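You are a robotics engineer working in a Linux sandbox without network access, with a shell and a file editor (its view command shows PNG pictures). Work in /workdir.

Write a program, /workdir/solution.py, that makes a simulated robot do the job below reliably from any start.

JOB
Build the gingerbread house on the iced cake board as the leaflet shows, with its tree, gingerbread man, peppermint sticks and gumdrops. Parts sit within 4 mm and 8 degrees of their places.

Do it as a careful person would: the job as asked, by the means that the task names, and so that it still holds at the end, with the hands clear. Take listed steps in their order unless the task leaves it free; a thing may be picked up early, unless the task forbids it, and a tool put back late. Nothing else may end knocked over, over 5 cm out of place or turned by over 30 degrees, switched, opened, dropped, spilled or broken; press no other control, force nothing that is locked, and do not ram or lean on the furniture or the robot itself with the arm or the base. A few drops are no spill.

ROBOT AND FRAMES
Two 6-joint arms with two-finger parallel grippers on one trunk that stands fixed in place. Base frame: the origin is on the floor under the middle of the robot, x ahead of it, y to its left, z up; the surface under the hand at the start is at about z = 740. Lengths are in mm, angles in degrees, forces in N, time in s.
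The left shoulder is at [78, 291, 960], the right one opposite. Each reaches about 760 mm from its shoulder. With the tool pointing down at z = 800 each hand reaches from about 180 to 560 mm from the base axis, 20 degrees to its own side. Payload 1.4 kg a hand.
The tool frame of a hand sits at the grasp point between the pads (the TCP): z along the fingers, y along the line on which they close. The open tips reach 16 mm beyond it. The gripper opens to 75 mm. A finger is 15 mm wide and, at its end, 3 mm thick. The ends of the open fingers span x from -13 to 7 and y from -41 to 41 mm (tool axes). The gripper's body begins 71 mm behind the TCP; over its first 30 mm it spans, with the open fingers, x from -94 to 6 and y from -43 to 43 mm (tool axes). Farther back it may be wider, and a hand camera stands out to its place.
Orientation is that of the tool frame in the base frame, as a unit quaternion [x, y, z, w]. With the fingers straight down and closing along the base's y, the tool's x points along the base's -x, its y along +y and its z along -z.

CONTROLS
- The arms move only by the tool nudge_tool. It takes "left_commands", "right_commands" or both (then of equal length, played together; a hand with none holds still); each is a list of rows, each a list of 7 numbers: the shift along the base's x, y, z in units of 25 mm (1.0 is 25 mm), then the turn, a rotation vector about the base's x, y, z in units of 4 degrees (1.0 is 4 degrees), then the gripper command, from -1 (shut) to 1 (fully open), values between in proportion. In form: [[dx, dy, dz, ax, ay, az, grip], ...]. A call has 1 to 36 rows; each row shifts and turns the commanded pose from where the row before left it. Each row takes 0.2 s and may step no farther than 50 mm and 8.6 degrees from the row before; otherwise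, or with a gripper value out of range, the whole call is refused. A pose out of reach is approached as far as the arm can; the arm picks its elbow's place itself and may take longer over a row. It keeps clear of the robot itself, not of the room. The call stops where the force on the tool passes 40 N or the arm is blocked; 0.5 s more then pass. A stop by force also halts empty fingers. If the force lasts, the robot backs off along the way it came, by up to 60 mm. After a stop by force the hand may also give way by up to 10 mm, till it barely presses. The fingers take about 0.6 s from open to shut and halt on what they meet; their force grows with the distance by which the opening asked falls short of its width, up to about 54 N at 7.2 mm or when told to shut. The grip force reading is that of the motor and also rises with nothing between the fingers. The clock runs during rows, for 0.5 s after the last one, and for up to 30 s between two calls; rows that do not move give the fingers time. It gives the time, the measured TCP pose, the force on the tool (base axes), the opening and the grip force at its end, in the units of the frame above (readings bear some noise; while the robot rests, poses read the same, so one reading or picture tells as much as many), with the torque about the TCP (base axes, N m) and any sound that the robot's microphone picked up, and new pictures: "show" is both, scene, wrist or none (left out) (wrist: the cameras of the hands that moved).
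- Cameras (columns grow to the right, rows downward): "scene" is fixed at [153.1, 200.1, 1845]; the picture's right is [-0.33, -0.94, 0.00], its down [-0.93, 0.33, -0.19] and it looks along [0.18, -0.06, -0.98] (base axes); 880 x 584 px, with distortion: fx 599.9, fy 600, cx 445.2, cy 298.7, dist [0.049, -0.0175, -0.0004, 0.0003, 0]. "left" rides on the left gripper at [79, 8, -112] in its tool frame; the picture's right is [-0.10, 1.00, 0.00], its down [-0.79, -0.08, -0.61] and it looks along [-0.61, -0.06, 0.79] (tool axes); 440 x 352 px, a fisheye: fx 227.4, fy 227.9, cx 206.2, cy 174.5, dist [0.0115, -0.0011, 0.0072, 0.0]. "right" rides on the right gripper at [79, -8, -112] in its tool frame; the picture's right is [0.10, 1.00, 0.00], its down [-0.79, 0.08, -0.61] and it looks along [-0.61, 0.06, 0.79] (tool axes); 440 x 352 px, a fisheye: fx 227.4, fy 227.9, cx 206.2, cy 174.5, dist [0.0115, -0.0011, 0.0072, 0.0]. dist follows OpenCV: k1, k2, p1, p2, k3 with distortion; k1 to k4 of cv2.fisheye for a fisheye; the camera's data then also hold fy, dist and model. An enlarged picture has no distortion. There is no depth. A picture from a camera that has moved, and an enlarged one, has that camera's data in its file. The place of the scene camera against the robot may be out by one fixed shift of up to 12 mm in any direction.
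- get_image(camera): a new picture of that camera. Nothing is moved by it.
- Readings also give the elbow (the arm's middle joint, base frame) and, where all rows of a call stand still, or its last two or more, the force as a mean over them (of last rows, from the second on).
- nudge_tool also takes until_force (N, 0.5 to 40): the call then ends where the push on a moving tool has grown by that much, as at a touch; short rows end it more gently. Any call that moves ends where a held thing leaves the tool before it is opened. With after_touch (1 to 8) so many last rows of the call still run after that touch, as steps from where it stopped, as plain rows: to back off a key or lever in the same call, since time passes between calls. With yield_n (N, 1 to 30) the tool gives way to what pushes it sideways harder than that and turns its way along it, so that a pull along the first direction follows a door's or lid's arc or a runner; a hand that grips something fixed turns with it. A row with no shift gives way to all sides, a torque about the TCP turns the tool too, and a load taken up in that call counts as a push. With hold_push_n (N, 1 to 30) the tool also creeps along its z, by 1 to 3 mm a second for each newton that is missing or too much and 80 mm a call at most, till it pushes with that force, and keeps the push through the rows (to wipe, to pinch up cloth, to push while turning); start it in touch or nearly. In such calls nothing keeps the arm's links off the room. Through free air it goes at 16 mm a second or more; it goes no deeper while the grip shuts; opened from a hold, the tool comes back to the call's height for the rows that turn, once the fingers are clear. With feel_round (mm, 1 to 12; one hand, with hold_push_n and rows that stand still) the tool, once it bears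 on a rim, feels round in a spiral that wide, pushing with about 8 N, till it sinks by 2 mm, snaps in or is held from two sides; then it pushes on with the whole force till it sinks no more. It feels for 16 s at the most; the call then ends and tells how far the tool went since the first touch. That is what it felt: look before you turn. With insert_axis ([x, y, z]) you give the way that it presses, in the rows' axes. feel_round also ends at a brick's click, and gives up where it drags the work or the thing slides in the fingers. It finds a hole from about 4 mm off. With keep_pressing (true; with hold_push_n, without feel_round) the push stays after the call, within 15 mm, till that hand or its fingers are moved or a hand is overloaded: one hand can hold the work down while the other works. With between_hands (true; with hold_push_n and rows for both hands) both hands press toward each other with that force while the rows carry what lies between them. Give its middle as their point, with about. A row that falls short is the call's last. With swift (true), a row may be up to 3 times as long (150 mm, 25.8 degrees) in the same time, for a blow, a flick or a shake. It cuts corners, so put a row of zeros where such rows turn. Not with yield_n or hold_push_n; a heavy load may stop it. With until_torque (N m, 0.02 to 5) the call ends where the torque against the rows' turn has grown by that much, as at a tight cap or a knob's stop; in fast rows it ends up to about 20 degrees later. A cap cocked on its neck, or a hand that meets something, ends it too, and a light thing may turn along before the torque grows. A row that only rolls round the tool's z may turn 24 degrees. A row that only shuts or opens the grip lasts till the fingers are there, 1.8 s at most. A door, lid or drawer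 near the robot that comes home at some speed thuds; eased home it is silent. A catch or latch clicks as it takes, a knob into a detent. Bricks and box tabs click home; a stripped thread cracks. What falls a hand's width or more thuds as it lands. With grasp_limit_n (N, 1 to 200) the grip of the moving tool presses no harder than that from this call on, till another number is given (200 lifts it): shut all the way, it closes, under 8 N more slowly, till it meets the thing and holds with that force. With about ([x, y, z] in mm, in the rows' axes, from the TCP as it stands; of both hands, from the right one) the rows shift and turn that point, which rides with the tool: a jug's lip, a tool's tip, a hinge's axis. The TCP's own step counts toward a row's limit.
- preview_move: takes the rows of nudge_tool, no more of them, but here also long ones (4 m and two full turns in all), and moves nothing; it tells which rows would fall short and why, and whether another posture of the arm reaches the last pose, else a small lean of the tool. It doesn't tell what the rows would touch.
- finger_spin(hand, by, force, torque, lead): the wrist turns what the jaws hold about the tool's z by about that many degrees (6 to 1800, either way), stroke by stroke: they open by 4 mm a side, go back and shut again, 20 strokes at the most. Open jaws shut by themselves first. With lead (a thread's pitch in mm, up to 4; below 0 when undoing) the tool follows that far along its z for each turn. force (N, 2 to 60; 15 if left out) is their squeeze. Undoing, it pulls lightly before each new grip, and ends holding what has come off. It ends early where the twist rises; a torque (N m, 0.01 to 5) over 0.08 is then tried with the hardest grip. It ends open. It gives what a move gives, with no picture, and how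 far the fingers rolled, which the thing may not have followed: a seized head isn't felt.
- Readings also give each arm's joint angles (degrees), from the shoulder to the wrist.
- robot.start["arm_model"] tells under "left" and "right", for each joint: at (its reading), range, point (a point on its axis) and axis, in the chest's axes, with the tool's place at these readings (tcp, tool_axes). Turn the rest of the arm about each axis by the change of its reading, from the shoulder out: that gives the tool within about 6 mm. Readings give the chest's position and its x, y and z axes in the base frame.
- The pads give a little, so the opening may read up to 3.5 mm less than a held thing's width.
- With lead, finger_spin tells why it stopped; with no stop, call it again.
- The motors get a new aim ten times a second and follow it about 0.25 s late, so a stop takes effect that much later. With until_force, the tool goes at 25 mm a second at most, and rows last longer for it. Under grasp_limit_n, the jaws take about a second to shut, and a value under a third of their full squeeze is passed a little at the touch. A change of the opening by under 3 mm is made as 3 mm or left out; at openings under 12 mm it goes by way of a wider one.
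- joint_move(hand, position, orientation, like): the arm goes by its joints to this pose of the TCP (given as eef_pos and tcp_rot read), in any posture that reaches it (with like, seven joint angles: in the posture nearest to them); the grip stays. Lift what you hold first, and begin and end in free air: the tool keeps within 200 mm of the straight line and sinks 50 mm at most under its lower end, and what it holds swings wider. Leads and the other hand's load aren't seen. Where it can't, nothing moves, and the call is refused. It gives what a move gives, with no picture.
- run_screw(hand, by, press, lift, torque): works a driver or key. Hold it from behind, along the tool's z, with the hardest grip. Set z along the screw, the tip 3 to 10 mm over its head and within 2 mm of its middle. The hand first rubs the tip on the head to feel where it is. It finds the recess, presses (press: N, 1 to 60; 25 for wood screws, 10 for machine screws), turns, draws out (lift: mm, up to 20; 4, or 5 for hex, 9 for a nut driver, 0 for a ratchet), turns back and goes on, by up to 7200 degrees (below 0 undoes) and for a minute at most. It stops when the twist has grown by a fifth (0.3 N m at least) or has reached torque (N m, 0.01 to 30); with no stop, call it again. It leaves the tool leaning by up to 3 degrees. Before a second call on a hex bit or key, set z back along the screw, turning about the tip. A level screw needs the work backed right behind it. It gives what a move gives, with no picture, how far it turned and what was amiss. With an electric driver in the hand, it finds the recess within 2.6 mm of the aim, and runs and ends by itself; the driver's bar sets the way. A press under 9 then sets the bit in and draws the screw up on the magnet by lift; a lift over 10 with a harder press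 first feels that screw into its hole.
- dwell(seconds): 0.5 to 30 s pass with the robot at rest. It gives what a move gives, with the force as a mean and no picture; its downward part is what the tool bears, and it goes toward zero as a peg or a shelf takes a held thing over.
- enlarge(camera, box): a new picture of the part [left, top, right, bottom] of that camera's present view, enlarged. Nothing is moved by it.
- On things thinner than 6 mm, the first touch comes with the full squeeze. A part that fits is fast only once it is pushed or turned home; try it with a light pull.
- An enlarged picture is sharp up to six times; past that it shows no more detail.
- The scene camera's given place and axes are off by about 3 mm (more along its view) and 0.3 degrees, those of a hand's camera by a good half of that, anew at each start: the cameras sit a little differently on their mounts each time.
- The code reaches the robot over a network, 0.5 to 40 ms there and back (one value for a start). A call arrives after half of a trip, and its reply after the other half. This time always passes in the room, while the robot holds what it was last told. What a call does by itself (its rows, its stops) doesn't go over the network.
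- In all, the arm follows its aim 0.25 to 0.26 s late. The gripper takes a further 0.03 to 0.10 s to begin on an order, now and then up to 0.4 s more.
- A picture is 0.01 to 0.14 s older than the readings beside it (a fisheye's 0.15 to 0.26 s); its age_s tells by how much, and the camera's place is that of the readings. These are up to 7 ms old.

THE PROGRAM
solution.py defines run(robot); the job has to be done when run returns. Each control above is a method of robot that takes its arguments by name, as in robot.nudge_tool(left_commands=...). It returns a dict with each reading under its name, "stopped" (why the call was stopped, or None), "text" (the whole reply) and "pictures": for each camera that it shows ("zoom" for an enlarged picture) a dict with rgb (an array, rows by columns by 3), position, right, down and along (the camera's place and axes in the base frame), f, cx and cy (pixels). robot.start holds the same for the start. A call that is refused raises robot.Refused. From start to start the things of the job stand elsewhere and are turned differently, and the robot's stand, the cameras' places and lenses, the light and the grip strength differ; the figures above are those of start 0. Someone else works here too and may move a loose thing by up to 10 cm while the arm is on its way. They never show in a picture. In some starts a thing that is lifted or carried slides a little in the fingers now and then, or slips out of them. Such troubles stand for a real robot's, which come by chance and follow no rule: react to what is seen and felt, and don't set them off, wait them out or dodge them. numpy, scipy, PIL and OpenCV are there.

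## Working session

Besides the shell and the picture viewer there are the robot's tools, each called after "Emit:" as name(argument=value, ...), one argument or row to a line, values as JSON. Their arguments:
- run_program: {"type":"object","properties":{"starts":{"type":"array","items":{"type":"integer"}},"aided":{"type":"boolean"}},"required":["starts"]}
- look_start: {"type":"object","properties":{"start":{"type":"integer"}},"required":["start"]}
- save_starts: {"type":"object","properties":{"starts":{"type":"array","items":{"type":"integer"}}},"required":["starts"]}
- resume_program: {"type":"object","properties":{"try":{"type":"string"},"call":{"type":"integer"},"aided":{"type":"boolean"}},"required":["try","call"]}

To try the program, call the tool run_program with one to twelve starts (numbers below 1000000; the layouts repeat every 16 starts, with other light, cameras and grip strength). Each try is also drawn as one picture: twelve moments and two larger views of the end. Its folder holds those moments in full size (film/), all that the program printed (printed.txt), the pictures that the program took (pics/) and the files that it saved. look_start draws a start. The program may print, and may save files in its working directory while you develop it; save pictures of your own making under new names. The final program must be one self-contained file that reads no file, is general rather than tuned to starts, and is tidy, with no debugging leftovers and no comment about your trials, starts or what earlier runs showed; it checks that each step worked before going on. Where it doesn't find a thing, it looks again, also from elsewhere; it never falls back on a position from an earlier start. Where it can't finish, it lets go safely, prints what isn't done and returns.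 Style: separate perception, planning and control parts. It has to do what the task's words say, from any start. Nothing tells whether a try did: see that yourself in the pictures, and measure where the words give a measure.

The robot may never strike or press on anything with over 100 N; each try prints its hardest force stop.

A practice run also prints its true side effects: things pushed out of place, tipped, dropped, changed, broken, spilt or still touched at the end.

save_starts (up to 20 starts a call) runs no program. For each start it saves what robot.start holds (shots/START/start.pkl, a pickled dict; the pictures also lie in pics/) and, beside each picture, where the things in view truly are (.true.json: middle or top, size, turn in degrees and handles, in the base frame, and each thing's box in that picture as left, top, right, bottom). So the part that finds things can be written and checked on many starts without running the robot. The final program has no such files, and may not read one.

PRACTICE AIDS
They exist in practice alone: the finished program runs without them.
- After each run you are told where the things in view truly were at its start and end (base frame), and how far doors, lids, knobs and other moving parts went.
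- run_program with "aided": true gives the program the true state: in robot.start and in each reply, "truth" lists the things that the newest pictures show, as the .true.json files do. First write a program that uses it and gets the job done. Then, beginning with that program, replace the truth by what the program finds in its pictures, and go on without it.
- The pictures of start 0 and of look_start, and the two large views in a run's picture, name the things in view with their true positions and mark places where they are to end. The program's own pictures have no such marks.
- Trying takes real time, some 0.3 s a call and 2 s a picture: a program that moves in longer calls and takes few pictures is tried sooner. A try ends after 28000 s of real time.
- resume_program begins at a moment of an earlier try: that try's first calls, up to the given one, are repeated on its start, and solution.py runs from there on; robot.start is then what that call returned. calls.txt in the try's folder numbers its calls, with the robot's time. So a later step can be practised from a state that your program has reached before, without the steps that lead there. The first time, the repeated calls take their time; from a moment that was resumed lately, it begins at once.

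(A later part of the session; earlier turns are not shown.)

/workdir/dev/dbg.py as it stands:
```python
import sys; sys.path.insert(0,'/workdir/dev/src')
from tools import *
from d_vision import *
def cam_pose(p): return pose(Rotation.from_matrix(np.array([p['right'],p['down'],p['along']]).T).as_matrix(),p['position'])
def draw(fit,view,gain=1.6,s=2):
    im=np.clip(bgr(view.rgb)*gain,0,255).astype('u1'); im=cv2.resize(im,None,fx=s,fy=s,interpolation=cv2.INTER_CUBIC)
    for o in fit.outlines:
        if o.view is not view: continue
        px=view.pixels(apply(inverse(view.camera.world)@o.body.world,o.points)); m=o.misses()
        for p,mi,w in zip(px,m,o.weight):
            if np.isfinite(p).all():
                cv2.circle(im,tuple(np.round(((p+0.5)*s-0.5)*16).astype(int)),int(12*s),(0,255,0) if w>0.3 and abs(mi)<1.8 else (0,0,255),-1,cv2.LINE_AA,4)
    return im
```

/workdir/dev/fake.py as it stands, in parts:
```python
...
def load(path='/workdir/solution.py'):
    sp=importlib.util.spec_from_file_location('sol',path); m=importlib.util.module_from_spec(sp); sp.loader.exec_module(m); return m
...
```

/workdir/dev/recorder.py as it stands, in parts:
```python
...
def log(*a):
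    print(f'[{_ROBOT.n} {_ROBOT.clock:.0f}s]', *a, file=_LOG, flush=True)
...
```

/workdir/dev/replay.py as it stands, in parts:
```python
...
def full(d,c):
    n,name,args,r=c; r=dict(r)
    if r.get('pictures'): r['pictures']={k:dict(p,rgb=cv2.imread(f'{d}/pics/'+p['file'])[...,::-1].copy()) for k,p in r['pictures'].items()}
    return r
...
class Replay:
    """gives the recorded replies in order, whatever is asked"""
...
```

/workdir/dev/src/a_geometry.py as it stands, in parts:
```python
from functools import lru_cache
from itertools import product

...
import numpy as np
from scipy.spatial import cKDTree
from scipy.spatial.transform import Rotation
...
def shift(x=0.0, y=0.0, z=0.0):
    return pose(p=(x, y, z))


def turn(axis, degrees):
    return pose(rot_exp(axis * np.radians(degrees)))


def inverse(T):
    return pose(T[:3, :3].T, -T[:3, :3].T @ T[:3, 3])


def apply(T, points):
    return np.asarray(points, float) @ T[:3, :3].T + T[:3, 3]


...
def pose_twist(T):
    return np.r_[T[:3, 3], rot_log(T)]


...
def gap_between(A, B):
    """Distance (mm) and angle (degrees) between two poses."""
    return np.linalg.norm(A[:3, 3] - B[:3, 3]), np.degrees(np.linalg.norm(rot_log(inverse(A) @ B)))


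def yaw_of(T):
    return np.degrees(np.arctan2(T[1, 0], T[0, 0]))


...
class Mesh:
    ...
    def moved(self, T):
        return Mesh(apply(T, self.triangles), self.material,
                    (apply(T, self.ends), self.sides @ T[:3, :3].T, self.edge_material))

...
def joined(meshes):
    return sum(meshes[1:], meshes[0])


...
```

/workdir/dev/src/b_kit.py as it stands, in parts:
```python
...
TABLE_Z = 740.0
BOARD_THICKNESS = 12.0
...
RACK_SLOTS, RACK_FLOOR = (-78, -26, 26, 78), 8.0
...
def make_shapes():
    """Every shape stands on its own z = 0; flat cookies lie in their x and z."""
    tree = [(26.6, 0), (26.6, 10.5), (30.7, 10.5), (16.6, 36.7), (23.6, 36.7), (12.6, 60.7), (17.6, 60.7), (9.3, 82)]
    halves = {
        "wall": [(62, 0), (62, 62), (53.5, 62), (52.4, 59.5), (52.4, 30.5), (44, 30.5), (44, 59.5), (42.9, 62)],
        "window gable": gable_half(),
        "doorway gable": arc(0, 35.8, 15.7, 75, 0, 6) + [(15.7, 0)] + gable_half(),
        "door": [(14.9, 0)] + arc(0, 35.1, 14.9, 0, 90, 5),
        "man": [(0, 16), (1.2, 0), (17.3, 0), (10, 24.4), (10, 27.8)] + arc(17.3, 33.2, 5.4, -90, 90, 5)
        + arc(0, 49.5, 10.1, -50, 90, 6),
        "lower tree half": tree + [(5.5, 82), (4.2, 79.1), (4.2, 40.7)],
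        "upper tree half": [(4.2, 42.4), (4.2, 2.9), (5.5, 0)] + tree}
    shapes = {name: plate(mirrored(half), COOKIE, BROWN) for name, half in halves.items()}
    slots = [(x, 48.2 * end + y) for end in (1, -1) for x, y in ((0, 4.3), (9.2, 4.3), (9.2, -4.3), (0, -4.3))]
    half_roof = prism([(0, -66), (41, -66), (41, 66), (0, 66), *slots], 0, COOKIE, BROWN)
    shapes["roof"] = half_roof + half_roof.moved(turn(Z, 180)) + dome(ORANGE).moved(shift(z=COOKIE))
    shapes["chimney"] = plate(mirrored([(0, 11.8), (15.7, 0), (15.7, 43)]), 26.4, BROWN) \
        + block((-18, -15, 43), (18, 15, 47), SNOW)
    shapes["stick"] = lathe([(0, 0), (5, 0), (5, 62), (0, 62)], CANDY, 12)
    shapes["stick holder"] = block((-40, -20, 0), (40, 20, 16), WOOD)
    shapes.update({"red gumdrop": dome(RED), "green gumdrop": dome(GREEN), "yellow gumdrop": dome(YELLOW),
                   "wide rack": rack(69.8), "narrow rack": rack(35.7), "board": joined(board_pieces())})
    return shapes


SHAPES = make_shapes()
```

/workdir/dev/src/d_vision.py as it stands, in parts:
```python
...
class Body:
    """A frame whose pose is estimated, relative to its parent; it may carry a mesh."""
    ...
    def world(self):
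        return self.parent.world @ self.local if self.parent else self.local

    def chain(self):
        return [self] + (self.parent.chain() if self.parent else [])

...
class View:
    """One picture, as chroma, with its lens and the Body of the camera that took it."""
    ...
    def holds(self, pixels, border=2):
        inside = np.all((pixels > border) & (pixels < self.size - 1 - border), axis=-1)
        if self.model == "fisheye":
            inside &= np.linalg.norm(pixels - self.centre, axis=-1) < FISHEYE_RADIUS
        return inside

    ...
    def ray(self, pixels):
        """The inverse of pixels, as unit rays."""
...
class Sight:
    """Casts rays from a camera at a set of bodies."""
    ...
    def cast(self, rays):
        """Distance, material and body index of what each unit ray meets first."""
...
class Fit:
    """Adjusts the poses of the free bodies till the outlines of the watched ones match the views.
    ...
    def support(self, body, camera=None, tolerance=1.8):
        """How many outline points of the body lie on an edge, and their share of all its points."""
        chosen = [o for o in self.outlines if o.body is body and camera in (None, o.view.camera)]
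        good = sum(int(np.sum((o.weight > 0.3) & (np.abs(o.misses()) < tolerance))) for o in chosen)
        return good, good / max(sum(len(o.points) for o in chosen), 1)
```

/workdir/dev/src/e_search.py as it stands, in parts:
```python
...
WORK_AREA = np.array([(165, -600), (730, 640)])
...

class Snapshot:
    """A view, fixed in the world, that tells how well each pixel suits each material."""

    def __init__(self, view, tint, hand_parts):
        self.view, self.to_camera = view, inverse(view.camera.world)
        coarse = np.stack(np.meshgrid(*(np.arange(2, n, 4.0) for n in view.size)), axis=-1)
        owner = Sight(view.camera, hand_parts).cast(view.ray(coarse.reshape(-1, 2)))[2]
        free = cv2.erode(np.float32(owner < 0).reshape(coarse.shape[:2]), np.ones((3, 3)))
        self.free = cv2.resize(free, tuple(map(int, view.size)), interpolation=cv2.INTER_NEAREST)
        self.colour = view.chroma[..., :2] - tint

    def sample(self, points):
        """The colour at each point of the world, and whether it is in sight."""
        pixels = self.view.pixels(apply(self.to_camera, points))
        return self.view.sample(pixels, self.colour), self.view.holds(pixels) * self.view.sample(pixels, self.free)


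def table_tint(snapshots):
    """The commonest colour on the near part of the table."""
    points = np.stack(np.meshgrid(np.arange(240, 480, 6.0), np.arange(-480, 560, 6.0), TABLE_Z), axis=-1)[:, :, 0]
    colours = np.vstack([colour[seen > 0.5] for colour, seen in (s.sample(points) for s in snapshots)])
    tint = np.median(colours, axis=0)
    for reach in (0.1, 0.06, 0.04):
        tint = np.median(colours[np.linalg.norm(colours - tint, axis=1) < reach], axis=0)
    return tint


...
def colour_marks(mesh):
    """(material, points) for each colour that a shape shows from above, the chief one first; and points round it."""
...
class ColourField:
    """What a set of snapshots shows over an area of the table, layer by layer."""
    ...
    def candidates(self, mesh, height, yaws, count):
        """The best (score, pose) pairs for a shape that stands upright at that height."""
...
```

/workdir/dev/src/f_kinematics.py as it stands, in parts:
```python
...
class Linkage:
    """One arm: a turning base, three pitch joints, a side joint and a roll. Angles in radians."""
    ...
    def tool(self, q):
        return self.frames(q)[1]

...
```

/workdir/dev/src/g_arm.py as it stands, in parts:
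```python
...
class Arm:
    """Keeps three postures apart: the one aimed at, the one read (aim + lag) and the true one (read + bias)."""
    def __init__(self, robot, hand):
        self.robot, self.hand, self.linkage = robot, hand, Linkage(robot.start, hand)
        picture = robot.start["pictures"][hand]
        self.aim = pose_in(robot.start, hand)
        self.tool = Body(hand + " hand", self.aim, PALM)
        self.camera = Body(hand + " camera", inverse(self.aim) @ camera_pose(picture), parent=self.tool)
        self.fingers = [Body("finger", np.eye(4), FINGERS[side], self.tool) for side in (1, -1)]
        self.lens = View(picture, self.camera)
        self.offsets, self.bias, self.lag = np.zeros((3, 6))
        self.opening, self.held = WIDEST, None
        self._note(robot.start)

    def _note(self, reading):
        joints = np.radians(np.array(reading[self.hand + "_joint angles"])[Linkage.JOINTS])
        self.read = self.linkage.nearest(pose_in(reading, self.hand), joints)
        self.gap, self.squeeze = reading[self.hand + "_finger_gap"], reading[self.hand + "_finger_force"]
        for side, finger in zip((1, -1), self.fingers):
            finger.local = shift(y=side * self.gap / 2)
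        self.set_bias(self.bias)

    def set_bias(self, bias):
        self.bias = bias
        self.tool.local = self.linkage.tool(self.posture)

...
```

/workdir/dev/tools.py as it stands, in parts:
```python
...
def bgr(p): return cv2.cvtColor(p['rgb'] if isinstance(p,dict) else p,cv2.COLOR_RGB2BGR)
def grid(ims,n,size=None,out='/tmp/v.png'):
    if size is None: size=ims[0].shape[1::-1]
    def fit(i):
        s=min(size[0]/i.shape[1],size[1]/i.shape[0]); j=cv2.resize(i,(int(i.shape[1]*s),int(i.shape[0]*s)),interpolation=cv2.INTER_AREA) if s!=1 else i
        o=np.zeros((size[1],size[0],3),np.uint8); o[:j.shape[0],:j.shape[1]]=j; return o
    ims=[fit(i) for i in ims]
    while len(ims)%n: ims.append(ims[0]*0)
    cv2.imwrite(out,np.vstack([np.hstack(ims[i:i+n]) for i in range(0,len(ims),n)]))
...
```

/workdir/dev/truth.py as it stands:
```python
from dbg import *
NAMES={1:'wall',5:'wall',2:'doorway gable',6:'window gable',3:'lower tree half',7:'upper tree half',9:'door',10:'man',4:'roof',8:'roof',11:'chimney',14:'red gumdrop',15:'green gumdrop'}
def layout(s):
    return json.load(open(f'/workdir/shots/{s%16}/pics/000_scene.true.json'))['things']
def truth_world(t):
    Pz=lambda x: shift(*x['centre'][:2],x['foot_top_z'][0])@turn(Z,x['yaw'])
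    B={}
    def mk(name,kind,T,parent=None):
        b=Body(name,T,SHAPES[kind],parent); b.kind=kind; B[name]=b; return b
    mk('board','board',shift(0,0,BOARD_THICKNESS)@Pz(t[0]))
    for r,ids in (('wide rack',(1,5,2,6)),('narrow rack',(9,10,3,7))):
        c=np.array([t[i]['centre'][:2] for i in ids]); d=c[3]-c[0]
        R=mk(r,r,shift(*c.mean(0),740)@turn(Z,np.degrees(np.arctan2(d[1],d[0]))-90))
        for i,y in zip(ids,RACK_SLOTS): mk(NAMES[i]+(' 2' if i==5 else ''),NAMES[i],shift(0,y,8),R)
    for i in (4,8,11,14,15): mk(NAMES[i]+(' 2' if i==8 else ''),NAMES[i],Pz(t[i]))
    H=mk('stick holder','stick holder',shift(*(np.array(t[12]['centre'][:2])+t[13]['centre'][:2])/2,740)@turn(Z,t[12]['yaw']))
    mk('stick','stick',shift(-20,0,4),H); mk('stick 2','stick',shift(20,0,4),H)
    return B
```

```bash
cd /tmp; ls -lt *.py | head -5; cat e2b.py; echo ------; cat e3.py; echo -----; cat e4.py; cd /workdir/dev; ./py - <<'E'
import pickle,numpy as np
s=pickle.load(open('/workdir/shots/0/start.pkl','rb'))
print(s['arm_model']['left']['range'])
from f_kinematics import *
L=Linkage(s,'left'); print(L.base,L.neck,L.lengths,np.degrees(L.crook),L.wrist_to_tcp)
E
```

```text
-rw-r--r-- 1 agent agent 1918 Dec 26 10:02 c.py
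-rw-r--r-- 1 agent agent 2356 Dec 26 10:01 b.py
-rw-r--r-- 1 agent agent 1107 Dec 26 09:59 a.py
-rw-r--r-- 1 agent agent 2597 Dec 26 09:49 exp1.py
-rw-r--r-- 1 agent agent 1359 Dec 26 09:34 t7.py
def project_scene(c,P):
    d=np.array(P)-c['position']; x,y,z=d@c['right'],d@c['down'],d@c['along']; x/=z;y/=z
    r2=x*x+y*y; k=1+c['dist'][0]*r2+c['dist'][1]*r2*r2
    return c['f']*x*k+c['cx'],c['fy']*y*k+c['cy'],c['f']/z
def run(robot):
    r=robot.start; c=r['pictures']['scene']
    A=Arm0(robot,'left'); B=Arm0(robot,'right')
    B.goj(T_of(Rz(-70)@DOWN,[120,-600,1100]))
    A.goj(T_of(Rz(-60)@DOWN,[200,0,1150]))
    out={}; done=[]
    for t in r['truth']:
        u,v,s=project_scene(c,t['centre']); w=147
        if any(abs(u-a)<25 and abs(v-b)<18 for a,b in done): continue
        done.append((u,v))
        box=[int(max(0,u-w/2)),int(max(0,v-w/3)),int(min(879,u+w/2)),int(min(583,v+w/3))]
        out[len(done)]=(t['name'],robot.enlarge(camera='scene',box=box)['pictures']['zoom'])
    pickle.dump((out,r['truth']),open('zooms.pkl','wb'))
    # does the board slide?
    b=r['truth'][0]; Tb=T_of(Rz(b['yaw']),[*b['centre'][:2],750])
    if abs(b['yaw']+98)<1:
        P=(Tb@[-26,25,0,1])[:3]
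        A.grip(0); A.goj(T_of(DOWN,P+[0,0,150])); A.go(T_of(DOWN,P+[0,0,45]))
        r=A.go(T_of(DOWN,P+[0,0,-10]),step=3,until_force=8); print(r['stopped'],r['left_eef_pos'],r['left_wrist_force'])
        r=A.rows([[0,0,-0.1,0,0,0,-1]]*3); print(r['stopped'],r['left_eef_pos'],r['left_wrist_force'])
        for i in range(4):
            r=A.rows([[-0.2,0,0,0,0,0,-1]]*5); print(r['stopped'],r['left_eef_pos'],r['left_wrist_force'])
        A.rows([[0,0,1,0,0,0,-1]]*4)
------
def run(robot):
    A=Arm0(robot,'left'); B=Arm0(robot,'right')
    b=[t for t in robot.start['truth'] if 'board' in t['name']][0]
    Tb=T_of(Rz(b['yaw']),[*b['centre'][:2],750])
    out=[]
    def shots(arm,boxes):
        robot.dwell(seconds=0.5)
        p=robot.get_image(camera=arm.h)['pictures'][arm.h]
        zs=[robot.enlarge(camera=arm.h,box=bx)['pictures']['zoom'] for bx in boxes]
        out.append(dict(h=arm.h,r={k:v for k,v in arm.r.items() if k not in('pictures',)},p=p,zs=zs))
    A.goj(T_of(DOWN,[300,200,1000]))
    for tgt,az,el,d in [((0,0),0,88,330),((60,50),-30,85,230),((-60,50),-30,85,230),((60,-50),-30,85,230),((-60,-50),-30,85,230),((0,0),-70,55,290),((0,0),-10,55,290),((0,0),30,70,290)]:
        P=(Tb@[*tgt,0,1])[:3]
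        T=A.look_pose(P,az,el,d)
        print(np.round(T[:3,3]))
        if A.goj(T) is None: continue
        shots(A,[[106+i*67,20+j*65,180+i*67,94+j*65] for j in range(2) for i in range(3)]+[[96,0,316,220]])
    pickle.dump((out,robot.start['truth']),open('views.pkl','wb'))
-----
def run(robot):
    arms={h:Arm0(robot,h) for h in ('left','right')}
    b=[t for t in robot.start['truth'] if 'board' in t['name']][0]
    Tb=T_of(Rz(b['yaw']),[*b['centre'][:2],750])
    out=[]; rng=np.random.default_rng(int(b['centre'][0]))
    def shots(arm,boxes):
        zs=[robot.enlarge(camera=arm.h,box=bx)['pictures']['zoom'] for bx in boxes]
        out.append(dict(h=arm.h,cmd=arm.cmd.copy(),r={k:v for k,v in arm.r.items() if k not in('pictures','truth','text')},zs=zs))
    for h,sg in (('left',1),('right',-1)):
        A=arms[h]; O=arms['right' if h=='left' else 'left']
        O.goj(T_of(DOWN,[280,-sg*420,1000]))
        A.goj(T_of(DOWN,[300,sg*250,1000]))
        n=0
        while n<36:
            P=(Tb@[*rng.uniform(-30,30,2),0,1])[:3]
            T=A.look_pose(P,rng.uniform(-180,180),rng.uniform(35,80),rng.uniform(240,330),aim=(0,rng.uniform(-0.45,-0.2),1))
            T[:3,:3]=T[:3,:3]@Rz(rng.uniform(-25,25))
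            C=T@A.cam
            if T[2,3]<885 or min(T[0,3],C[0,3])<215 or max(T[0,3],C[0,3])>480 or sg*T[1,3]<-100 or sg*C[1,3]<-120: continue
            q,e=A.K.ik(T,A.K.q0)
            if e>0.1 or (q<A.K.lim[:,0]+0.05).any() or (q>A.K.lim[:,1]-0.05).any(): continue
            if min(A.K.fk(A.q+(q-A.q)*s)[2,3] for s in np.linspace(0,1,9))<875: continue
            if A.goj(T) is None: continue
            n+=1
            shots(A,[[86,0,326,200]])
            if n%4==0:
                for k in range(3):
                    T2=A.cmd.copy(); T2[:3,3]+=rng.normal(0,4,3); T2[:3,:3]=rv(rng.normal(0,0.025,3))@T2[:3,:3]
                    A.go(T2); shots(A,[[86,0,326,200]])
    pickle.dump((out,robot.start['truth'],{k:v for k,v in robot.start.items()}),open('views.pkl','wb'))
[[-148.0, 173.0], [-88.0, 118.0], [0.0, 0.0], [2.0, 175.0], [-88.0, 88.0], [2.0, 178.0], [-118.0, 118.0]]
[ 60. 300. 960.] 19.945926902503174 [264.05560021 252.20186359  74.01434712] 13.74612304591325 [4.39952374e+01 2.06133948e-02 1.66254876e+02]
```

```bash
cd /tmp; cat a.py; echo ------; cat b.py; echo -----; cat c.py
```

```text
from replay import *
from truth import *
from g_arm import *
import time
np.set_printoptions(suppress=True,precision=2,linewidth=200)
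for run in (1,4,6,7,10,13):
    R=Replay(f'010_start{run}'); B=truth_world(layout(run)); arms={h:Arm(R,h) for h in ('left','right')}
    S={h:[] for h in arms}
    for i,c in enumerate(R.c[:51]):
        if c[1]=='nudge_tool':
            for a in arms.values(): a._note(c[3])
        if c[1]=='get_image':
            a=arms[c[2]['camera']]; V=[View(list(full(R.d,R.c[i+k])['pictures'].values())[0],a.camera) for k in range(3)]
            S[a.hand].append([Snapshot(v,0,[a.tool]+a.fingers) for v in V])
    for h in arms:
        t=table_tint([s[0] for s in S[h]]); out=[]; t0=time.time()
        for s in S[h]:
            for x in s: x.colour-=t
        for k in (1,2,4):
            F=ColourField(S[h][k][:1],np.array([(270,-120),(640,220)]))
            c=F.candidates(SHAPES['board'],752,np.arange(0,360,5),2)
            out.append(f'{c[0][0]:.2f}/{c[1][0]:.2f} {np.round(gap_between(c[0][1],B["board"].world))}')
        print(run,h,t,out,round(time.time()-t0,1))
------
from replay import *
from truth import *
from g_arm import *
import time
np.set_printoptions(suppress=True,precision=2,linewidth=200)
res={}
for run in (1,4,6,7,10,13):
    R=Replay(f'010_start{run}'); B=truth_world(layout(run)); arms={h:Arm(R,h) for h in ('left','right')}; Tb=B['board'].local.copy(); board=B['board']
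    S={h:[] for h in arms}; obs=[]; tint={}; t0=time.time(); fing={h:[] for h in arms}
    for i,c in enumerate(R.c[:106]):
        if c[1]=='nudge_tool':
            for a in arms.values(): a._note(c[3])
        if c[1]=='get_image':
            a=arms[c[2]['camera']]; h=a.hand; V=[View(list(full(R.d,R.c[i+k])['pictures'].values())[0],a.camera) for k in range(2)]; H=[a.tool]+a.fingers
            if i<50: S[h].append(Snapshot(V[0],0,H)); continue
            if h not in tint: tint[h]=table_tint(S[h])
            F=ColourField([Snapshot(V[0],tint[h],H)],Tb[:2,3]+[(-70,-70),(70,70)])
            T0=a.tool.local.copy(); best=[]
            for sc,T in F.candidates(board.mesh,752,np.arange(0,360,4),4):
                a.tool.local=T0.copy(); board.local=T
                f=Fit(V[:1],[board],H,{a.tool:(15,15,15,4,4,4)},(16,12,9,7,5,3)); best.append((f.support(board),a.tool.local,T))
            sups=[round(b[0][1],2) for b in best]
            _,a.tool.local,board.local=max(best,key=lambda b:b[0][1])
            f=Fit(V,[board],H,{a.tool:(15,15,15,4,4,4)},(6,4,3))
            obs.append(dict(h=h,read=a.read.copy(),rel=inverse(board.local)@a.tool.local,sup=f.support(board),cov=f.covariance(a.tool),sups=sups,err=gap_between(board.local,Tb)))
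            fing[h].append(V[1])
    for h,a in arms.items():
        out=[]; N=a.camera.local.copy()
        for vs in (fing[h][:3],fing[h][3:6],fing[h][6:],fing[h]):
            a.camera.local=N.copy(); f=Fit(vs,a.fingers,[a.tool],{a.camera:(1.5,1.5,1.5,.05,.05,.05)},(10,5,3)); out.append(pose_twist(inverse(N)@a.camera.local)[:3])
        print('  hand-eye',h,np.array(out).ravel(),f.support(a.fingers[0]))
        for o in obs:
            if o['h']==h: o['rel2']=o['rel']@N@inverse(a.camera.local)
    print(run,round(time.time()-t0),[(o['sups'],round(o['sup'][1],2),round(o['err'][1])) for o in obs if o['sup'][1]<0.8 or o['sups'][0]<max(o['sups'])-.1 or o['err'][1]>15])
    res[run]=(obs,{h:a.linkage for h,a in arms.items()},Tb)
pickle.dump(res,open('calib2.pkl','wb'))
-----
from truth import *
from g_arm import *
from scipy.optimize import least_squares
np.set_printoptions(suppress=True,precision=2,linewidth=200)
res=pickle.load(open('calib2.pkl','rb'))
def grav(L,Q):
    P,T=L.frames(Q); pts=[(P[:,0]+P[:,1])/2,(P[:,1]+P[:,2])/2,(P[:,2]+P[:,3])/2,P[:,3],T[:,:3,3]+T[:,:3,:3]@[-40,0,-95]]
    def U(Q):
        P,T=L.frames(Q); return 9.81e-3*(1.2*(P[:,0,2]+P[:,1,2])/2+(P[:,1,2]+P[:,2,2])/2+.45*(P[:,2,2]+P[:,3,2])/2+.4*P[:,3,2]+.7*(T[:,2,3]+T[:,2,:3]@[-40,0,-95]))
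    return -np.stack([(U(Q+1e-5*e)-U(Q))/1e-5 for e in np.eye(6)],1)
for mode in ('off','sag','sag+z','sag+z+cam'):
  print(mode); allE=[]; PP=[]
  for run,(obs,Ls,Tb) in res.items():
    obs=[o for o in obs if o['sup'][1]>0.75]; D={}
    for h in Ls:
        O=[o for o in obs if o['h']==h]; Q=np.array([o['read'] for o in O]); D[h]=(Q,np.array([o['rel2'] for o in O]),grav(Ls[h],Q))
    def resid(p,full=False):
        B=Tb@twist_pose(np.r_[p[:3],0,0,np.radians(p[3])]); E=[]
        for j,(h,(Q,rel,G)) in enumerate(D.items()):
            a=p[4+15*j:19+15*j]; T=Ls[h].tool(Q+np.radians(a[:6]+a[6:12]*G))@pose(rot_exp(np.radians(a[12:])))
            for t,r in zip(T,rel):
                f=shift(-20,0,110); e=pose_twist(inverse(t@f)@B@r@f); e[3:]=np.degrees(e[3:]); E.append(e)
        E=np.array(E)
        if full: return E
        pr=np.r_[20,20,2 if 'z' in mode else 1e-3,10,np.tile(np.r_[[4]*6,[.5 if 'sag' in mode else 1e-4]*6,[.17 if 'cam' in mode else 1e-4]*3],2)]
        return np.r_[(E/[.7,.7,.7,.25,.25,.25]).ravel(),p/pr]
    p=least_squares(resid,np.zeros(34),loss='soft_l1').x; E=resid(p,True); allE.append(E); PP.append(p)
    print(' ',run,len(E),'board',p[:4],'rms',E.std(0), *([p[4:10],p[19:25]] if mode=='off' else [p[10:16],p[25:31]]))
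  print('  total',np.concatenate(allE).std(0),np.median(np.abs(np.concatenate(allE)),0))
print(G.mean(0) if 0 else D['left'][2].mean(0),D['left'][2].std(0))
```

```bash
cd /workdir/dev; cat > /tmp/p1.py <<'E'
import re
s=open('src/e_search.py').read()
old=s[s.index('class Snapshot:'):s.index('def table_tint')]
new='''class Snapshot:
    """A view, fixed in the world, with the colours of the pixels that nothing known covers."""

    def __init__(self, view, tint, known):
        self.view = copy(view)
        self.view.camera = Body("camera", view.camera.world)
        self.colour, self.free = view.chroma[..., :2] - tint, np.ones(view.size[::-1], np.float32)
        self.cover(known)

    def cover(self, bodies, border=3):
        view = self.view
        coarse = np.stack(np.meshgrid(*(np.arange(2, n, 4.0) for n in view.size)), axis=-1)
        owner = Sight(view.camera, bodies).cast(view.ray(coarse.reshape(-1, 2)))[2]
        free = cv2.erode(np.float32(owner < 0).reshape(coarse.shape[:2]), np.ones((border, border)))
        self.free *= cv2.resize(free, tuple(map(int, view.size)), interpolation=cv2.INTER_NEAREST)

    def sample(self, points):
        """The colour at each point of the world, and whether it is in sight."""
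        pixels = self.view.pixels(apply(inverse(self.view.camera.world), points))
        return self.view.sample(pixels, self.colour), self.view.holds(pixels) * self.view.sample(pixels, self.free)


'''
s=s.replace(old,new)
open('src/e_search.py','w').write(s)
s=open('src/a_geometry.py').read()
s=s.replace("from functools import lru_cache\n","from copy import copy\nfrom functools import lru_cache\n").replace("from scipy.spatial import cKDTree","from scipy.optimize import least_squares\nfrom scipy.spatial import cKDTree")
open('src/a_geometry.py','w').write(s)
E
python /tmp/p1.py
cat > src/h_scene.py <<'E'
from g_arm import *

# ======================================================================================
# Perception: the arms' joint offsets, and where the things of the job stand
# ======================================================================================

BOARD_TOP = TABLE_Z + BOARD_THICKNESS
PACKED = {"wide rack": zip(("wall", "wall", "doorway gable", "window gable"), (shift(0, y, RACK_FLOOR) for y in RACK_SLOTS)),
          "narrow rack": zip(("door", "man", "lower tree half", "upper tree half"), (shift(0, y, RACK_FLOOR) for y in RACK_SLOTS)),
          "stick holder": [("stick", shift(x, 0, 4)) for x in (-20, 20)]}
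PACKED = {name: list(parts) for name, parts in PACKED.items()}
# What stands on the table, with the turn (degrees) after which it looks the same, and the step to seek it by.
STANDING = {"board": (360, 4), "wide rack": (360, 6), "narrow rack": (360, 6), "roof": (180, 6), "chimney": (180, 15),
            "stick holder": (180, 10), "red gumdrop": (1, 1), "green gumdrop": (1, 1), "yellow gumdrop": (1, 1)}


def on_table(mm, degrees):
    return mm, mm, 0.01, 0.002, 0.002, degrees


class Calibration:
    """Fits each arm's joint offsets, and the board's place, to where the hand cameras saw the board."""

    MIDDLE, NOISE = shift(-20, 0, 110), np.r_[0.7, 0.7, 0.7, np.radians([0.25, 0.25, 0.25])]

    def __init__(self, arms, board):
        self.arms, self.board, self.sightings = arms, board, []

    def add(self, arm):
        self.sightings.append((self.arms.index(arm), arm.read, inverse(self.board.world) @ arm.camera.world))

    def _misses(self, v):
        board = shift(v[12], v[13], BOARD_TOP) @ turn(Z, v[14])
        found = [v[:12] / 4]
        for i, read, seen in self.sightings:
            arm = self.arms[i]
            reckoned = arm.linkage.tool(read + np.radians(v[6 * i:6 * i + 6])) @ self.MIDDLE
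            found.append(pose_twist(inverse(reckoned) @ board @ seen @ inverse(arm.camera.local) @ self.MIDDLE) / self.NOISE)
        return np.concatenate(found)

    def solve(self):
        """Gives the typical miss, in units of the expected noise."""
        first = np.r_[np.degrees([a.offsets for a in self.arms]).ravel(), self.board.local[:2, 3], yaw_of(self.board.local)]
        result = least_squares(self._misses, first, loss="soft_l1", ftol=1e-4)
        self.board.local = shift(*result.x[12:14], BOARD_TOP) @ turn(Z, result.x[14])
        for arm, offsets in zip(self.arms, np.radians(result.x[:12]).reshape(2, 6)):
            arm.offsets = offsets
            arm.set_bias(offsets)
        return float(np.sqrt(np.mean(result.fun[12:] ** 2)))


class Scene:
    """The things of the job, as Bodies named for their shapes; what stands on a thing has it as its parent."""

    def __init__(self, arms):
        self.arms, self.things, self.tints = arms, [], {}

    def add(self, name):
        thing = Body(name, np.eye(4), SHAPES[name])
        self.things += [thing, *(Body(part, T, SHAPES[part], thing) for part, T in PACKED.get(name, ()))]
        return thing

    def family(self, thing):
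        return [b for b in self.things if thing in b.chain()]

    def named(self, name):
        return [b for b in self.things if b.name == name]

    def other(self, arm):
        return self.arms[1 - self.arms.index(arm)]

    def near(self, thing, reach=260):
        """The bodies that may hide a thing or show behind it."""
        close = [b for b in self.things if np.linalg.norm((b.chain()[-1].world - thing.world)[:2, 3]) < reach]
        return close + [b for arm in self.arms for b in arm.parts]

    def seek(self, thing, snapshots, area=WORK_AREA, spread=(2, 0.5), count=4):
        """Puts a thing where the snapshots show it best; gives the share of its outline that shows there."""
        family, (period, step) = self.family(thing), STANDING[thing.name]
        mesh = joined([b.mesh.moved(inverse(thing.world) @ b.world) for b in family])
        field = ColourField(snapshots, area, np.linalg.norm(np.abs(mesh.triangles).max(axis=(0, 1))[:2]) + 20)
        height = BOARD_TOP if thing.name == "board" else TABLE_Z
        trials = []
        for score, thing.local in field.candidates(mesh, height, np.arange(0, period, step), count):
            points = apply(thing.world, colour_marks(mesh)[0][0][1])[None]
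            def worth(s):
                return s.sample(points)[1].mean() / np.linalg.norm((s.view.camera.world - thing.world)[:3, 3])
            views = [copy(s.view) for s in sorted(snapshots, key=worth, reverse=True)[:3] if worth(s) > 5e-4]
            for view in views:
                view.camera = Body("camera", view.camera.world)
            free = {thing: on_table(10, 6), **{v.camera: np.repeat(spread, 3) for v in views}}
            shares = self.refine(views, family, free) if views else 0.0
            trials.append((shares * score ** 0.5, shares, score, thing.local))
        log("seek", thing.name, [(round(t[1], 2), round(t[2], 2), *np.round(t[3][:2, 3]).astype(int).tolist(), round(yaw_of(t[3]))) for t in trials])
        _, share, _, thing.local = max(trials, key=lambda trial: trial[0])
        return share

    def refine(self, views, family, free):
        fit = Fit(views, family, self.near(family[0]), free, (16, 12, 9, 7, 5, 3))
        good, shares = np.transpose([fit.support(b) for b in family])
        return float(np.mean(shares))
E
sed -i 's/^        self.lens = View(picture, self.camera)/        self.parts = [self.tool, *self.fingers]\n&/' src/g_arm.py
cat > /tmp/a.py <<'E'
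from replay import *
from truth import *
from h_scene import *
import time,builtins
builtins.log=print
np.set_printoptions(suppress=True,precision=2,linewidth=200)
res=pickle.load(open('calib2.pkl','rb'))
for run in map(int,sys.argv[1:]):
    R=Replay(f'010_start{run}'); B=truth_world(layout(run)); arms={h:Arm(R,h) for h in ('left','right')}
    S=Scene(list(arms.values())); board=S.add('board'); board.local=B['board'].world.copy(); C=Calibration(S.arms,board)
    for o in res[run][0]:
        if o['sup'][1]>0.75: a=arms[o['h']]; C.sightings.append((S.arms.index(a),o['read'],o['rel']@a.camera.local))
    t0=time.time(); print('calib',C.solve(),gap_between(board.world,B['board'].world),time.time()-t0)
    snaps={h:[] for h in arms}
    for i,c in enumerate(R.c[:51]):
        if c[1]=='nudge_tool':
            for a in arms.values(): a._note(c[3])
        if c[1]=='get_image':
            a=arms[c[2]['camera']]; V=View(list(full(R.d,c)['pictures'].values())[0],a.camera)
            snaps[a.hand].append(Snapshot(V,0,arms['left'].parts+arms['right'].parts))
    for h in arms:
        t=table_tint(snaps[h])
        for s in snaps[h]: s.colour-=t
    SN=snaps['left']+snaps['right']
    for a in S.arms: a.tool.local=shift(0,0,5000)
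    for s in SN: s.cover([board])
    for name in ('wide rack','narrow rack','roof','roof','chimney','stick holder','red gumdrop','green gumdrop','yellow gumdrop'):
        t0=time.time(); th=S.add(name); sh=S.seek(th,SN)
        tr=[b for b in B.values() if b.kind==name]
        print('   =>',name,round(sh,2),th.world[:2,3],[(b.world[:2,3]-th.world[:2,3],round(yaw_of(inverse(b.world)@th.world))) for b in tr],round(time.time()-t0,1))
        for s in SN: s.cover(S.family(th))
E
./py /tmp/a.py 1 4
```

```text
calib 2.2993844492742683 (np.float64(12.526255404386093), np.float64(2.414168938997036)) 0.406048059463501
seek wide rack [(0.9, 0.33, 312, 284, -98), (0.43, 0.3, 257, 291, -98), (0.31, 0.3, 308, 284, 83), (0.9, 0.29, 312, 283, -98)]
   => wide rack 0.9 [311.68 284.05] [(array([  7.57, -12.55]), 2)] 3.4
seek narrow rack [(0.81, 0.24, 300, 484, -96), (0.31, 0.22, 298, 485, 83), (0.09, 0.2, 274, 549, -1), (0.1, 0.2, 178, 505, 76)]
   => narrow rack 0.81 [300.22 484.26] [(array([ 20.28, -15.76]), 1)] 2.9
seek roof [(0.66, 0.64, 300, -171, 180), (0.66, 0.63, 300, -174, 0), (0.66, 0.59, 422, -212, 174), (0.58, 0.58, 422, -206, -6)]
   => roof 0.66 [ 300.12 -171.5 ] [(array([-6.12, -5.5 ]), -178), (array([114.88, -42.5 ]), -172)] 1.0
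seek roof [(0.66, 0.59, 422, -212, 174), (0.58, 0.58, 422, -206, -6), (0.32, 0.53, 421, -207, 7), (0.38, 0.53, 421, -208, 164)]
   => roof 0.66 [ 421.88 -211.84] [(array([-127.88,   34.84]), 176), (array([-6.88, -2.16]), -178)] 0.9
seek chimney [(0.64, 0.37, 617, 178, 105), (0.38, 0.36, 613, 178, 75), (0.43, 0.36, 617, 176, 0), (0.59, 0.36, 613, 178, 135)]
   => chimney 0.64 [616.82 177.71] [(array([-107.82, -566.71]), 142)] 1.0
seek stick holder [(0.75, 0.15, 523, -205, 85), (0.69, 0.15, 522, -205, 109), (0.42, 0.14, 508, -188, 11), (0.51, 0.12, 515, -207, 138)]
   => stick holder 0.75 [ 523.4  -204.81] [(array([ -7.9 , -10.19]), 177)] 1.5
seek red gumdrop [(0.65, 0.27, 507, -97, 0), (0.27, 0.1, 523, -98, 0), (0.12, 0.08, 492, -73, 0), (0.18, 0.07, 493, -112, 0)]
   => red gumdrop 0.65 [506.98 -97.09] [(array([ -0.98, -12.91]), -9)] 0.5
seek green gumdrop [(0.75, 0.35, 373, -383, 0), (0.5, 0.11, 370, -377, 0), (0.5, 0.06, 382, -386, 0), (0.45, 0.03, 376, -391, 0)]
   => green gumdrop 0.75 [ 372.64 -382.81] [(array([-12.64,  -4.19]), 98)] 0.5
seek yellow gumdrop [(0.78, 0.46, 271, -343, 0), (0.53, 0.17, 271, -338, 0), (0.65, 0.04, 277, -343, 0), (0.37, 0.04, 274, -351, 0)]
   => yellow gumdrop 0.78 [ 270.97 -342.55] [] 0.5
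calib 1.6668805728270186 (np.float64(8.818939527064666), np.float64(0.721932718838251)) 0.4434051513671875
seek wide rack [(0.89, 0.37, 255, 245, -90), (0.47, 0.32, 203, 244, -89), (0.29, 0.31, 252, 177, -96), (0.34, 0.3, 303, 245, 89)]
   => wide rack 0.89 [255.48 244.52] [(array([8.52, 4.23]), 0)] 4.0
seek narrow rack [(0.9, 0.29, 365, 386, -94), (0.19, 0.24, 365, 387, 87), (0.32, 0.24, 311, 389, 87), (0.43, 0.23, 416, 381, -95)]
   => narrow rack 0.9 [364.74 385.85] [(array([9.26, 3.9 ]), -1)] 3.7
seek roof [(0.71, 0.65, 283, -446, 157), (0.43, 0.63, 202, -230, 179), (0.47, 0.61, 202, -231, 0), (0.7, 0.59, 283, -447, -22)]
   => roof 0.71 [ 283.47 -446.18] [(array([-70.47, 221.18]), 164), (array([18.53,  8.18]), 179)] 1.3
seek roof [(0.43, 0.63, 202, -230, 179), (0.47, 0.61, 202, -231, 0), (0.32, 0.57, 200, -230, 154), (0.28, 0.56, 202, -230, 24)]
   => roof 0.47 [ 201.8  -230.94] [(array([11.2 ,  5.94]), 7), (array([ 100.2 , -207.06]), 22)] 1.3
seek chimney [(0.48, 0.37, 576, 182, 105), (0.52, 0.37, 578, 189, 74), (0.41, 0.37, 576, 181, 135), (0.43, 0.36, 573, 180, 0)]
   => chimney 0.52 [577.82 189.31] [(array([-167.82, -505.31]), -123)] 1.3
seek stick holder [(0.79, 0.2, 391, -163, 54), (0.74, 0.16, 388, -164, 62), (0.33, 0.15, 395, -170, 23), (0.29, 0.15, 365, -165, 131)]
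   => stick holder 0.79 [ 391.08 -162.7 ] [(array([11.92,  6.7 ]), 178)] 1.7
seek red gumdrop [(0.63, 0.36, 392, -265, 0), (0.4, 0.1, 388, -258, 0), (0.17, 0.08, 730, -12, 0), (0.33, 0.07, 590, 392, 0)]
   => red gumdrop 0.63 [ 392.08 -265.19] [(array([11.92,  8.19]), -30)] 0.5
seek green gumdrop [(0.62, 0.4, 318, -314, 0), (0.38, 0.12, 316, -308, 0), (0.24, 0.06, 334, -316, 0), (0.33, 0.04, 308, -316, 0)]
   => green gumdrop 0.62 [ 318.34 -313.58] [(array([14.66,  7.58]), -132)] 0.6
seek yellow gumdrop [(0.52, 0.49, 187, -120, 0), (0.33, 0.18, 191, -114, 0), (0.29, 0.07, 190, -133, 0), (0.08, 0.06, 493, 636, 0)]
   => yellow gumdrop 0.52 [ 187.29 -119.78] [] 0.5
```

```bash
cd /workdir/dev; ./py - <<'E'
from truth import *
for s in range(16):
    B=truth_world(layout(s))
    print(s,' '.join(f"{n[:6]}({b.world[0,3]:.0f},{b.world[1,3]:.0f},{yaw_of(b.world):.0f})" for n,b in B.items() if b.parent is None))
E
./py - <<'E'
from replay import *
from tools import *
R=Replay('010_start1'); ims=[]
for i,c in enumerate(R.c[:51]):
    if c[1]=='get_image': ims.append(np.clip(bgr(list(full(R.d,c)['pictures'].values())[0])[:220]*1.3,0,255).astype('u1'))
grid(ims,3)
E
```

```text
0 board(421,13,173) wide r(437,244,-95) narrow(462,422,-97) roof(351,-426,-160) roof 2(395,-206,1) chimne(479,-453,-34) red gu(288,-185,-28) green (467,-304,-119) stick (478,-222,-91)
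1 board(377,40,-180) wide r(319,272,-100) narrow(320,468,-98) roof(294,-177,-2) roof 2(415,-214,-8) chimne(509,-389,-37) red gu(506,-110,9) green (360,-387,-98) stick (516,-215,-92)
2 board(460,23,4) wide r(466,239,-92) narrow(487,381,-97) roof(377,-241,-19) roof 2(496,-276,-1) chimne(432,-455,-170) red gu(583,-318,-6) green (449,-126,146) stick (592,-228,-122)
3 board(440,10,19) wide r(428,248,-92) narrow(485,415,-89) roof(310,-223,-5) roof 2(450,-230,12) chimne(367,-375,1) red gu(455,-343,17) green (474,-429,-95) stick (578,-240,-78)
4 board(311,23,-1) wide r(264,249,-89) narrow(374,390,-93) roof(213,-225,-7) roof 2(302,-438,-22) chimne(410,-316,-163) red gu(404,-257,30) green (333,-306,132) stick (403,-156,-124)
5 board(357,11,-95) wide r(285,240,-90) narrow(324,412,-118) roof(244,-274,-1) roof 2(363,-267,-4) chimne(466,-346,35) red gu(478,-455,166) green (329,-444,172) stick (478,-232,-77)
6 board(571,59,-87) wide r(479,288,-90) narrow(521,454,-73) roof(395,-83,177) roof 2(477,-259,-47) chimne(555,-414,-123) red gu(616,-139,-78) green (356,-283,82) stick (666,-238,-118)
7 board(498,-6,-86) wide r(456,251,-91) narrow(516,424,-90) roof(397,-452,-179) roof 2(451,-231,1) chimne(591,-425,-7) red gu(630,-324,-72) green (606,-222,71) stick (540,-206,-102)
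8 board(475,57,-83) wide r(367,303,-88) narrow(427,458,-81) roof(334,-385,-74) roof 2(361,-184,-25) chimne(494,-429,134) red gu(470,-301,57) green (553,-253,-32) stick (484,-215,-98)
9 board(415,-12,-3) wide r(392,255,-90) narrow(386,426,-96) roof(310,-224,-8) roof 2(424,-212,3) chimne(517,-424,-160) red gu(464,-402,-82) green (503,-224,8) stick (582,-281,-85)
10 board(420,118,89) wide r(323,347,-88) narrow(374,520,-123) roof(283,-249,176) roof 2(398,-147,4) chimne(493,-321,81) red gu(273,-113,-62) green (243,69,-86) stick (510,-95,-92)
11 board(431,10,92) wide r(416,244,-86) narrow(443,412,-93) roof(316,-257,171) roof 2(496,-501,23) chimne(391,-372,47) red gu(548,-323,134) green (263,-438,-33) stick (441,-280,-79)
12 board(509,-12,-88) wide r(447,234,-96) narrow(456,410,-78) roof(362,-255,10) roof 2(521,-241,0) chimne(570,-416,87) red gu(390,-381,-85) green (467,-387,79) stick (622,-236,-71)
13 board(425,20,8) wide r(421,242,-94) narrow(402,426,-61) roof(340,-295,-177) roof 2(465,-230,18) chimne(376,-408,-13) red gu(507,-347,-174) green (559,-185,89) stick (562,-263,-92)
14 board(479,54,-98) wide r(385,290,-90) narrow(411,477,-88) roof(326,-285,-7) roof 2(468,-183,6) chimne(429,-335,54) red gu(374,-151,134) green (303,-167,35) stick (575,-188,-105)
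15 board(464,-17,-94) wide r(516,246,-87) narrow(419,426,-72) roof(453,-483,66) roof 2(498,-240,0) chimne(409,-281,-67) red gu(477,-386,-98) green (303,-68,175) stick (598,-288,-114)
```

View /tmp/v.png

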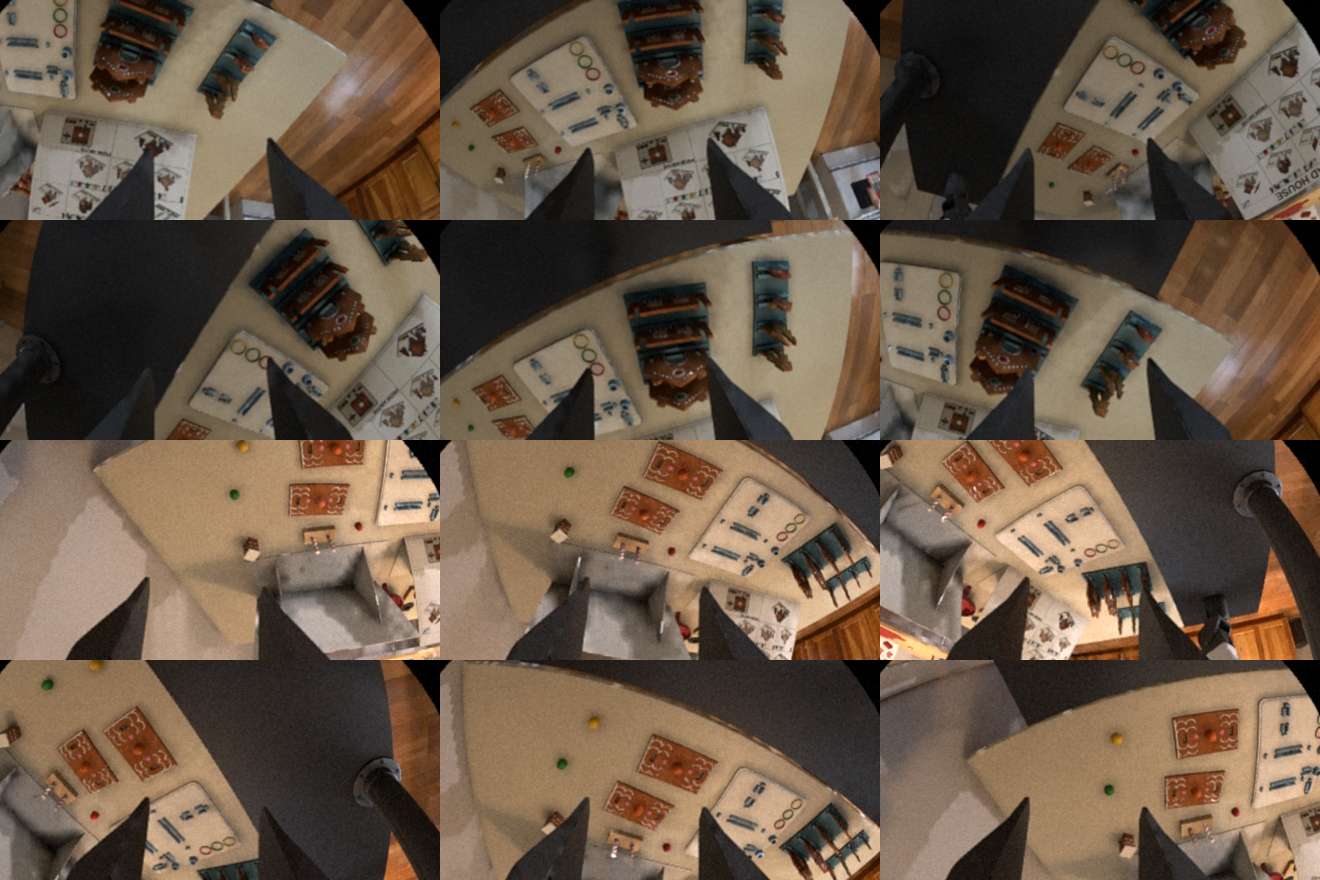

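```bash
cd /workdir/dev; ./py - <<'E'
from truth import *
np.set_printoptions(suppress=True,precision=1,linewidth=200)
for s in (0,1,5,6,10,13):
    t=layout(s); B=truth_world(t)
    out=[]
    for r,ids in (('wide rack',(1,5,2,6)),('narrow rack',(9,10,3,7))):
        for i in ids: out.append((apply(inverse(B[r].world),t[i]['centre'])[:2].round(1).tolist(),round((t[i]['yaw']-yaw_of(B[r].world)+180)%360-180)))
    print(s,out)
print(t[1]); print(t[12]); print(t[4])
E
```

```text
0 [([-0.0, -77.5], 0), ([-0.3, -26.4], 0), ([0.3, 25.9], 0), ([-0.0, 78.0], 0), ([0.2, -78.1], 0), ([-0.5, -25.8], 0), ([-0.0, 25.7], 0), ([0.2, 78.2], 0)]
1 [([0.0, -78.4], 0), ([-0.1, -25.6], 0), ([-0.0, 26.1], 0), ([0.0, 77.9], 0), ([0.0, -78.2], 0), ([-0.0, -25.7], 0), ([0.0, 25.7], 0), ([-0.0, 78.2], 0)]
5 [([-0.0, -78.0], 0), ([0.0, -26.0], 0), ([0.0, 26.0], 0), ([0.0, 78.0], 0), ([0.0, -77.8], 1), ([-0.0, -25.9], 1), ([-0.0, 25.9], 1), ([0.0, 77.8], 1)]
6 [([-0.0, -78.0], 0), ([0.3, -26.0], 0), ([-0.3, 26.0], 0), ([0.0, 78.0], 0), ([-0.3, -78.1], 0), ([0.1, -25.9], 0), ([0.5, 26.3], 0), ([-0.3, 77.8], 0)]
10 [([0.0, -78.1], 0), ([0.0, -26.0], 0), ([0.0, 26.0], 0), ([0.0, 78.1], 0), ([0.1, -78.6], 0), ([0.2, -25.9], 0), ([-0.5, 26.3], 0), ([0.1, 78.1], 0)]
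13 [([-0.0, -78.2], 0), ([0.3, -26.0], 0), ([-0.3, 26.0], 0), ([0.0, 78.2], 0), ([0.0, -78.1], 0), ([0.2, -25.7], 0), ([-0.2, 25.7], 0), ([0.0, 78.1], 0)]
{'name': 'gingerbread wall', 'centre': [343.0, 247.0, 779.0], 'size': [124.0, 6.0, 62.0], 'yaw': -94.0, 'tilt': 0, 'foot_top_z': [748.0, 810.0], 'box': [447, 367, 519, 472]}
{'name': 'peppermint stick', 'centre': [563.0, -243.0, 775.0], 'size': [10.0, 10.0, 62.0], 'yaw': -92.0, 'tilt': 0, 'foot_top_z': [744.0, 806.0]}
{'name': 'gingerbread roof', 'centre': [340.0, -295.0, 752.0], 'size': [82.0, 132.0, 25.0], 'yaw': -177.0, 'tilt': 0, 'foot_top_z': [740.0, 765.0], 'box': [628, 208, 707, 263]}
```

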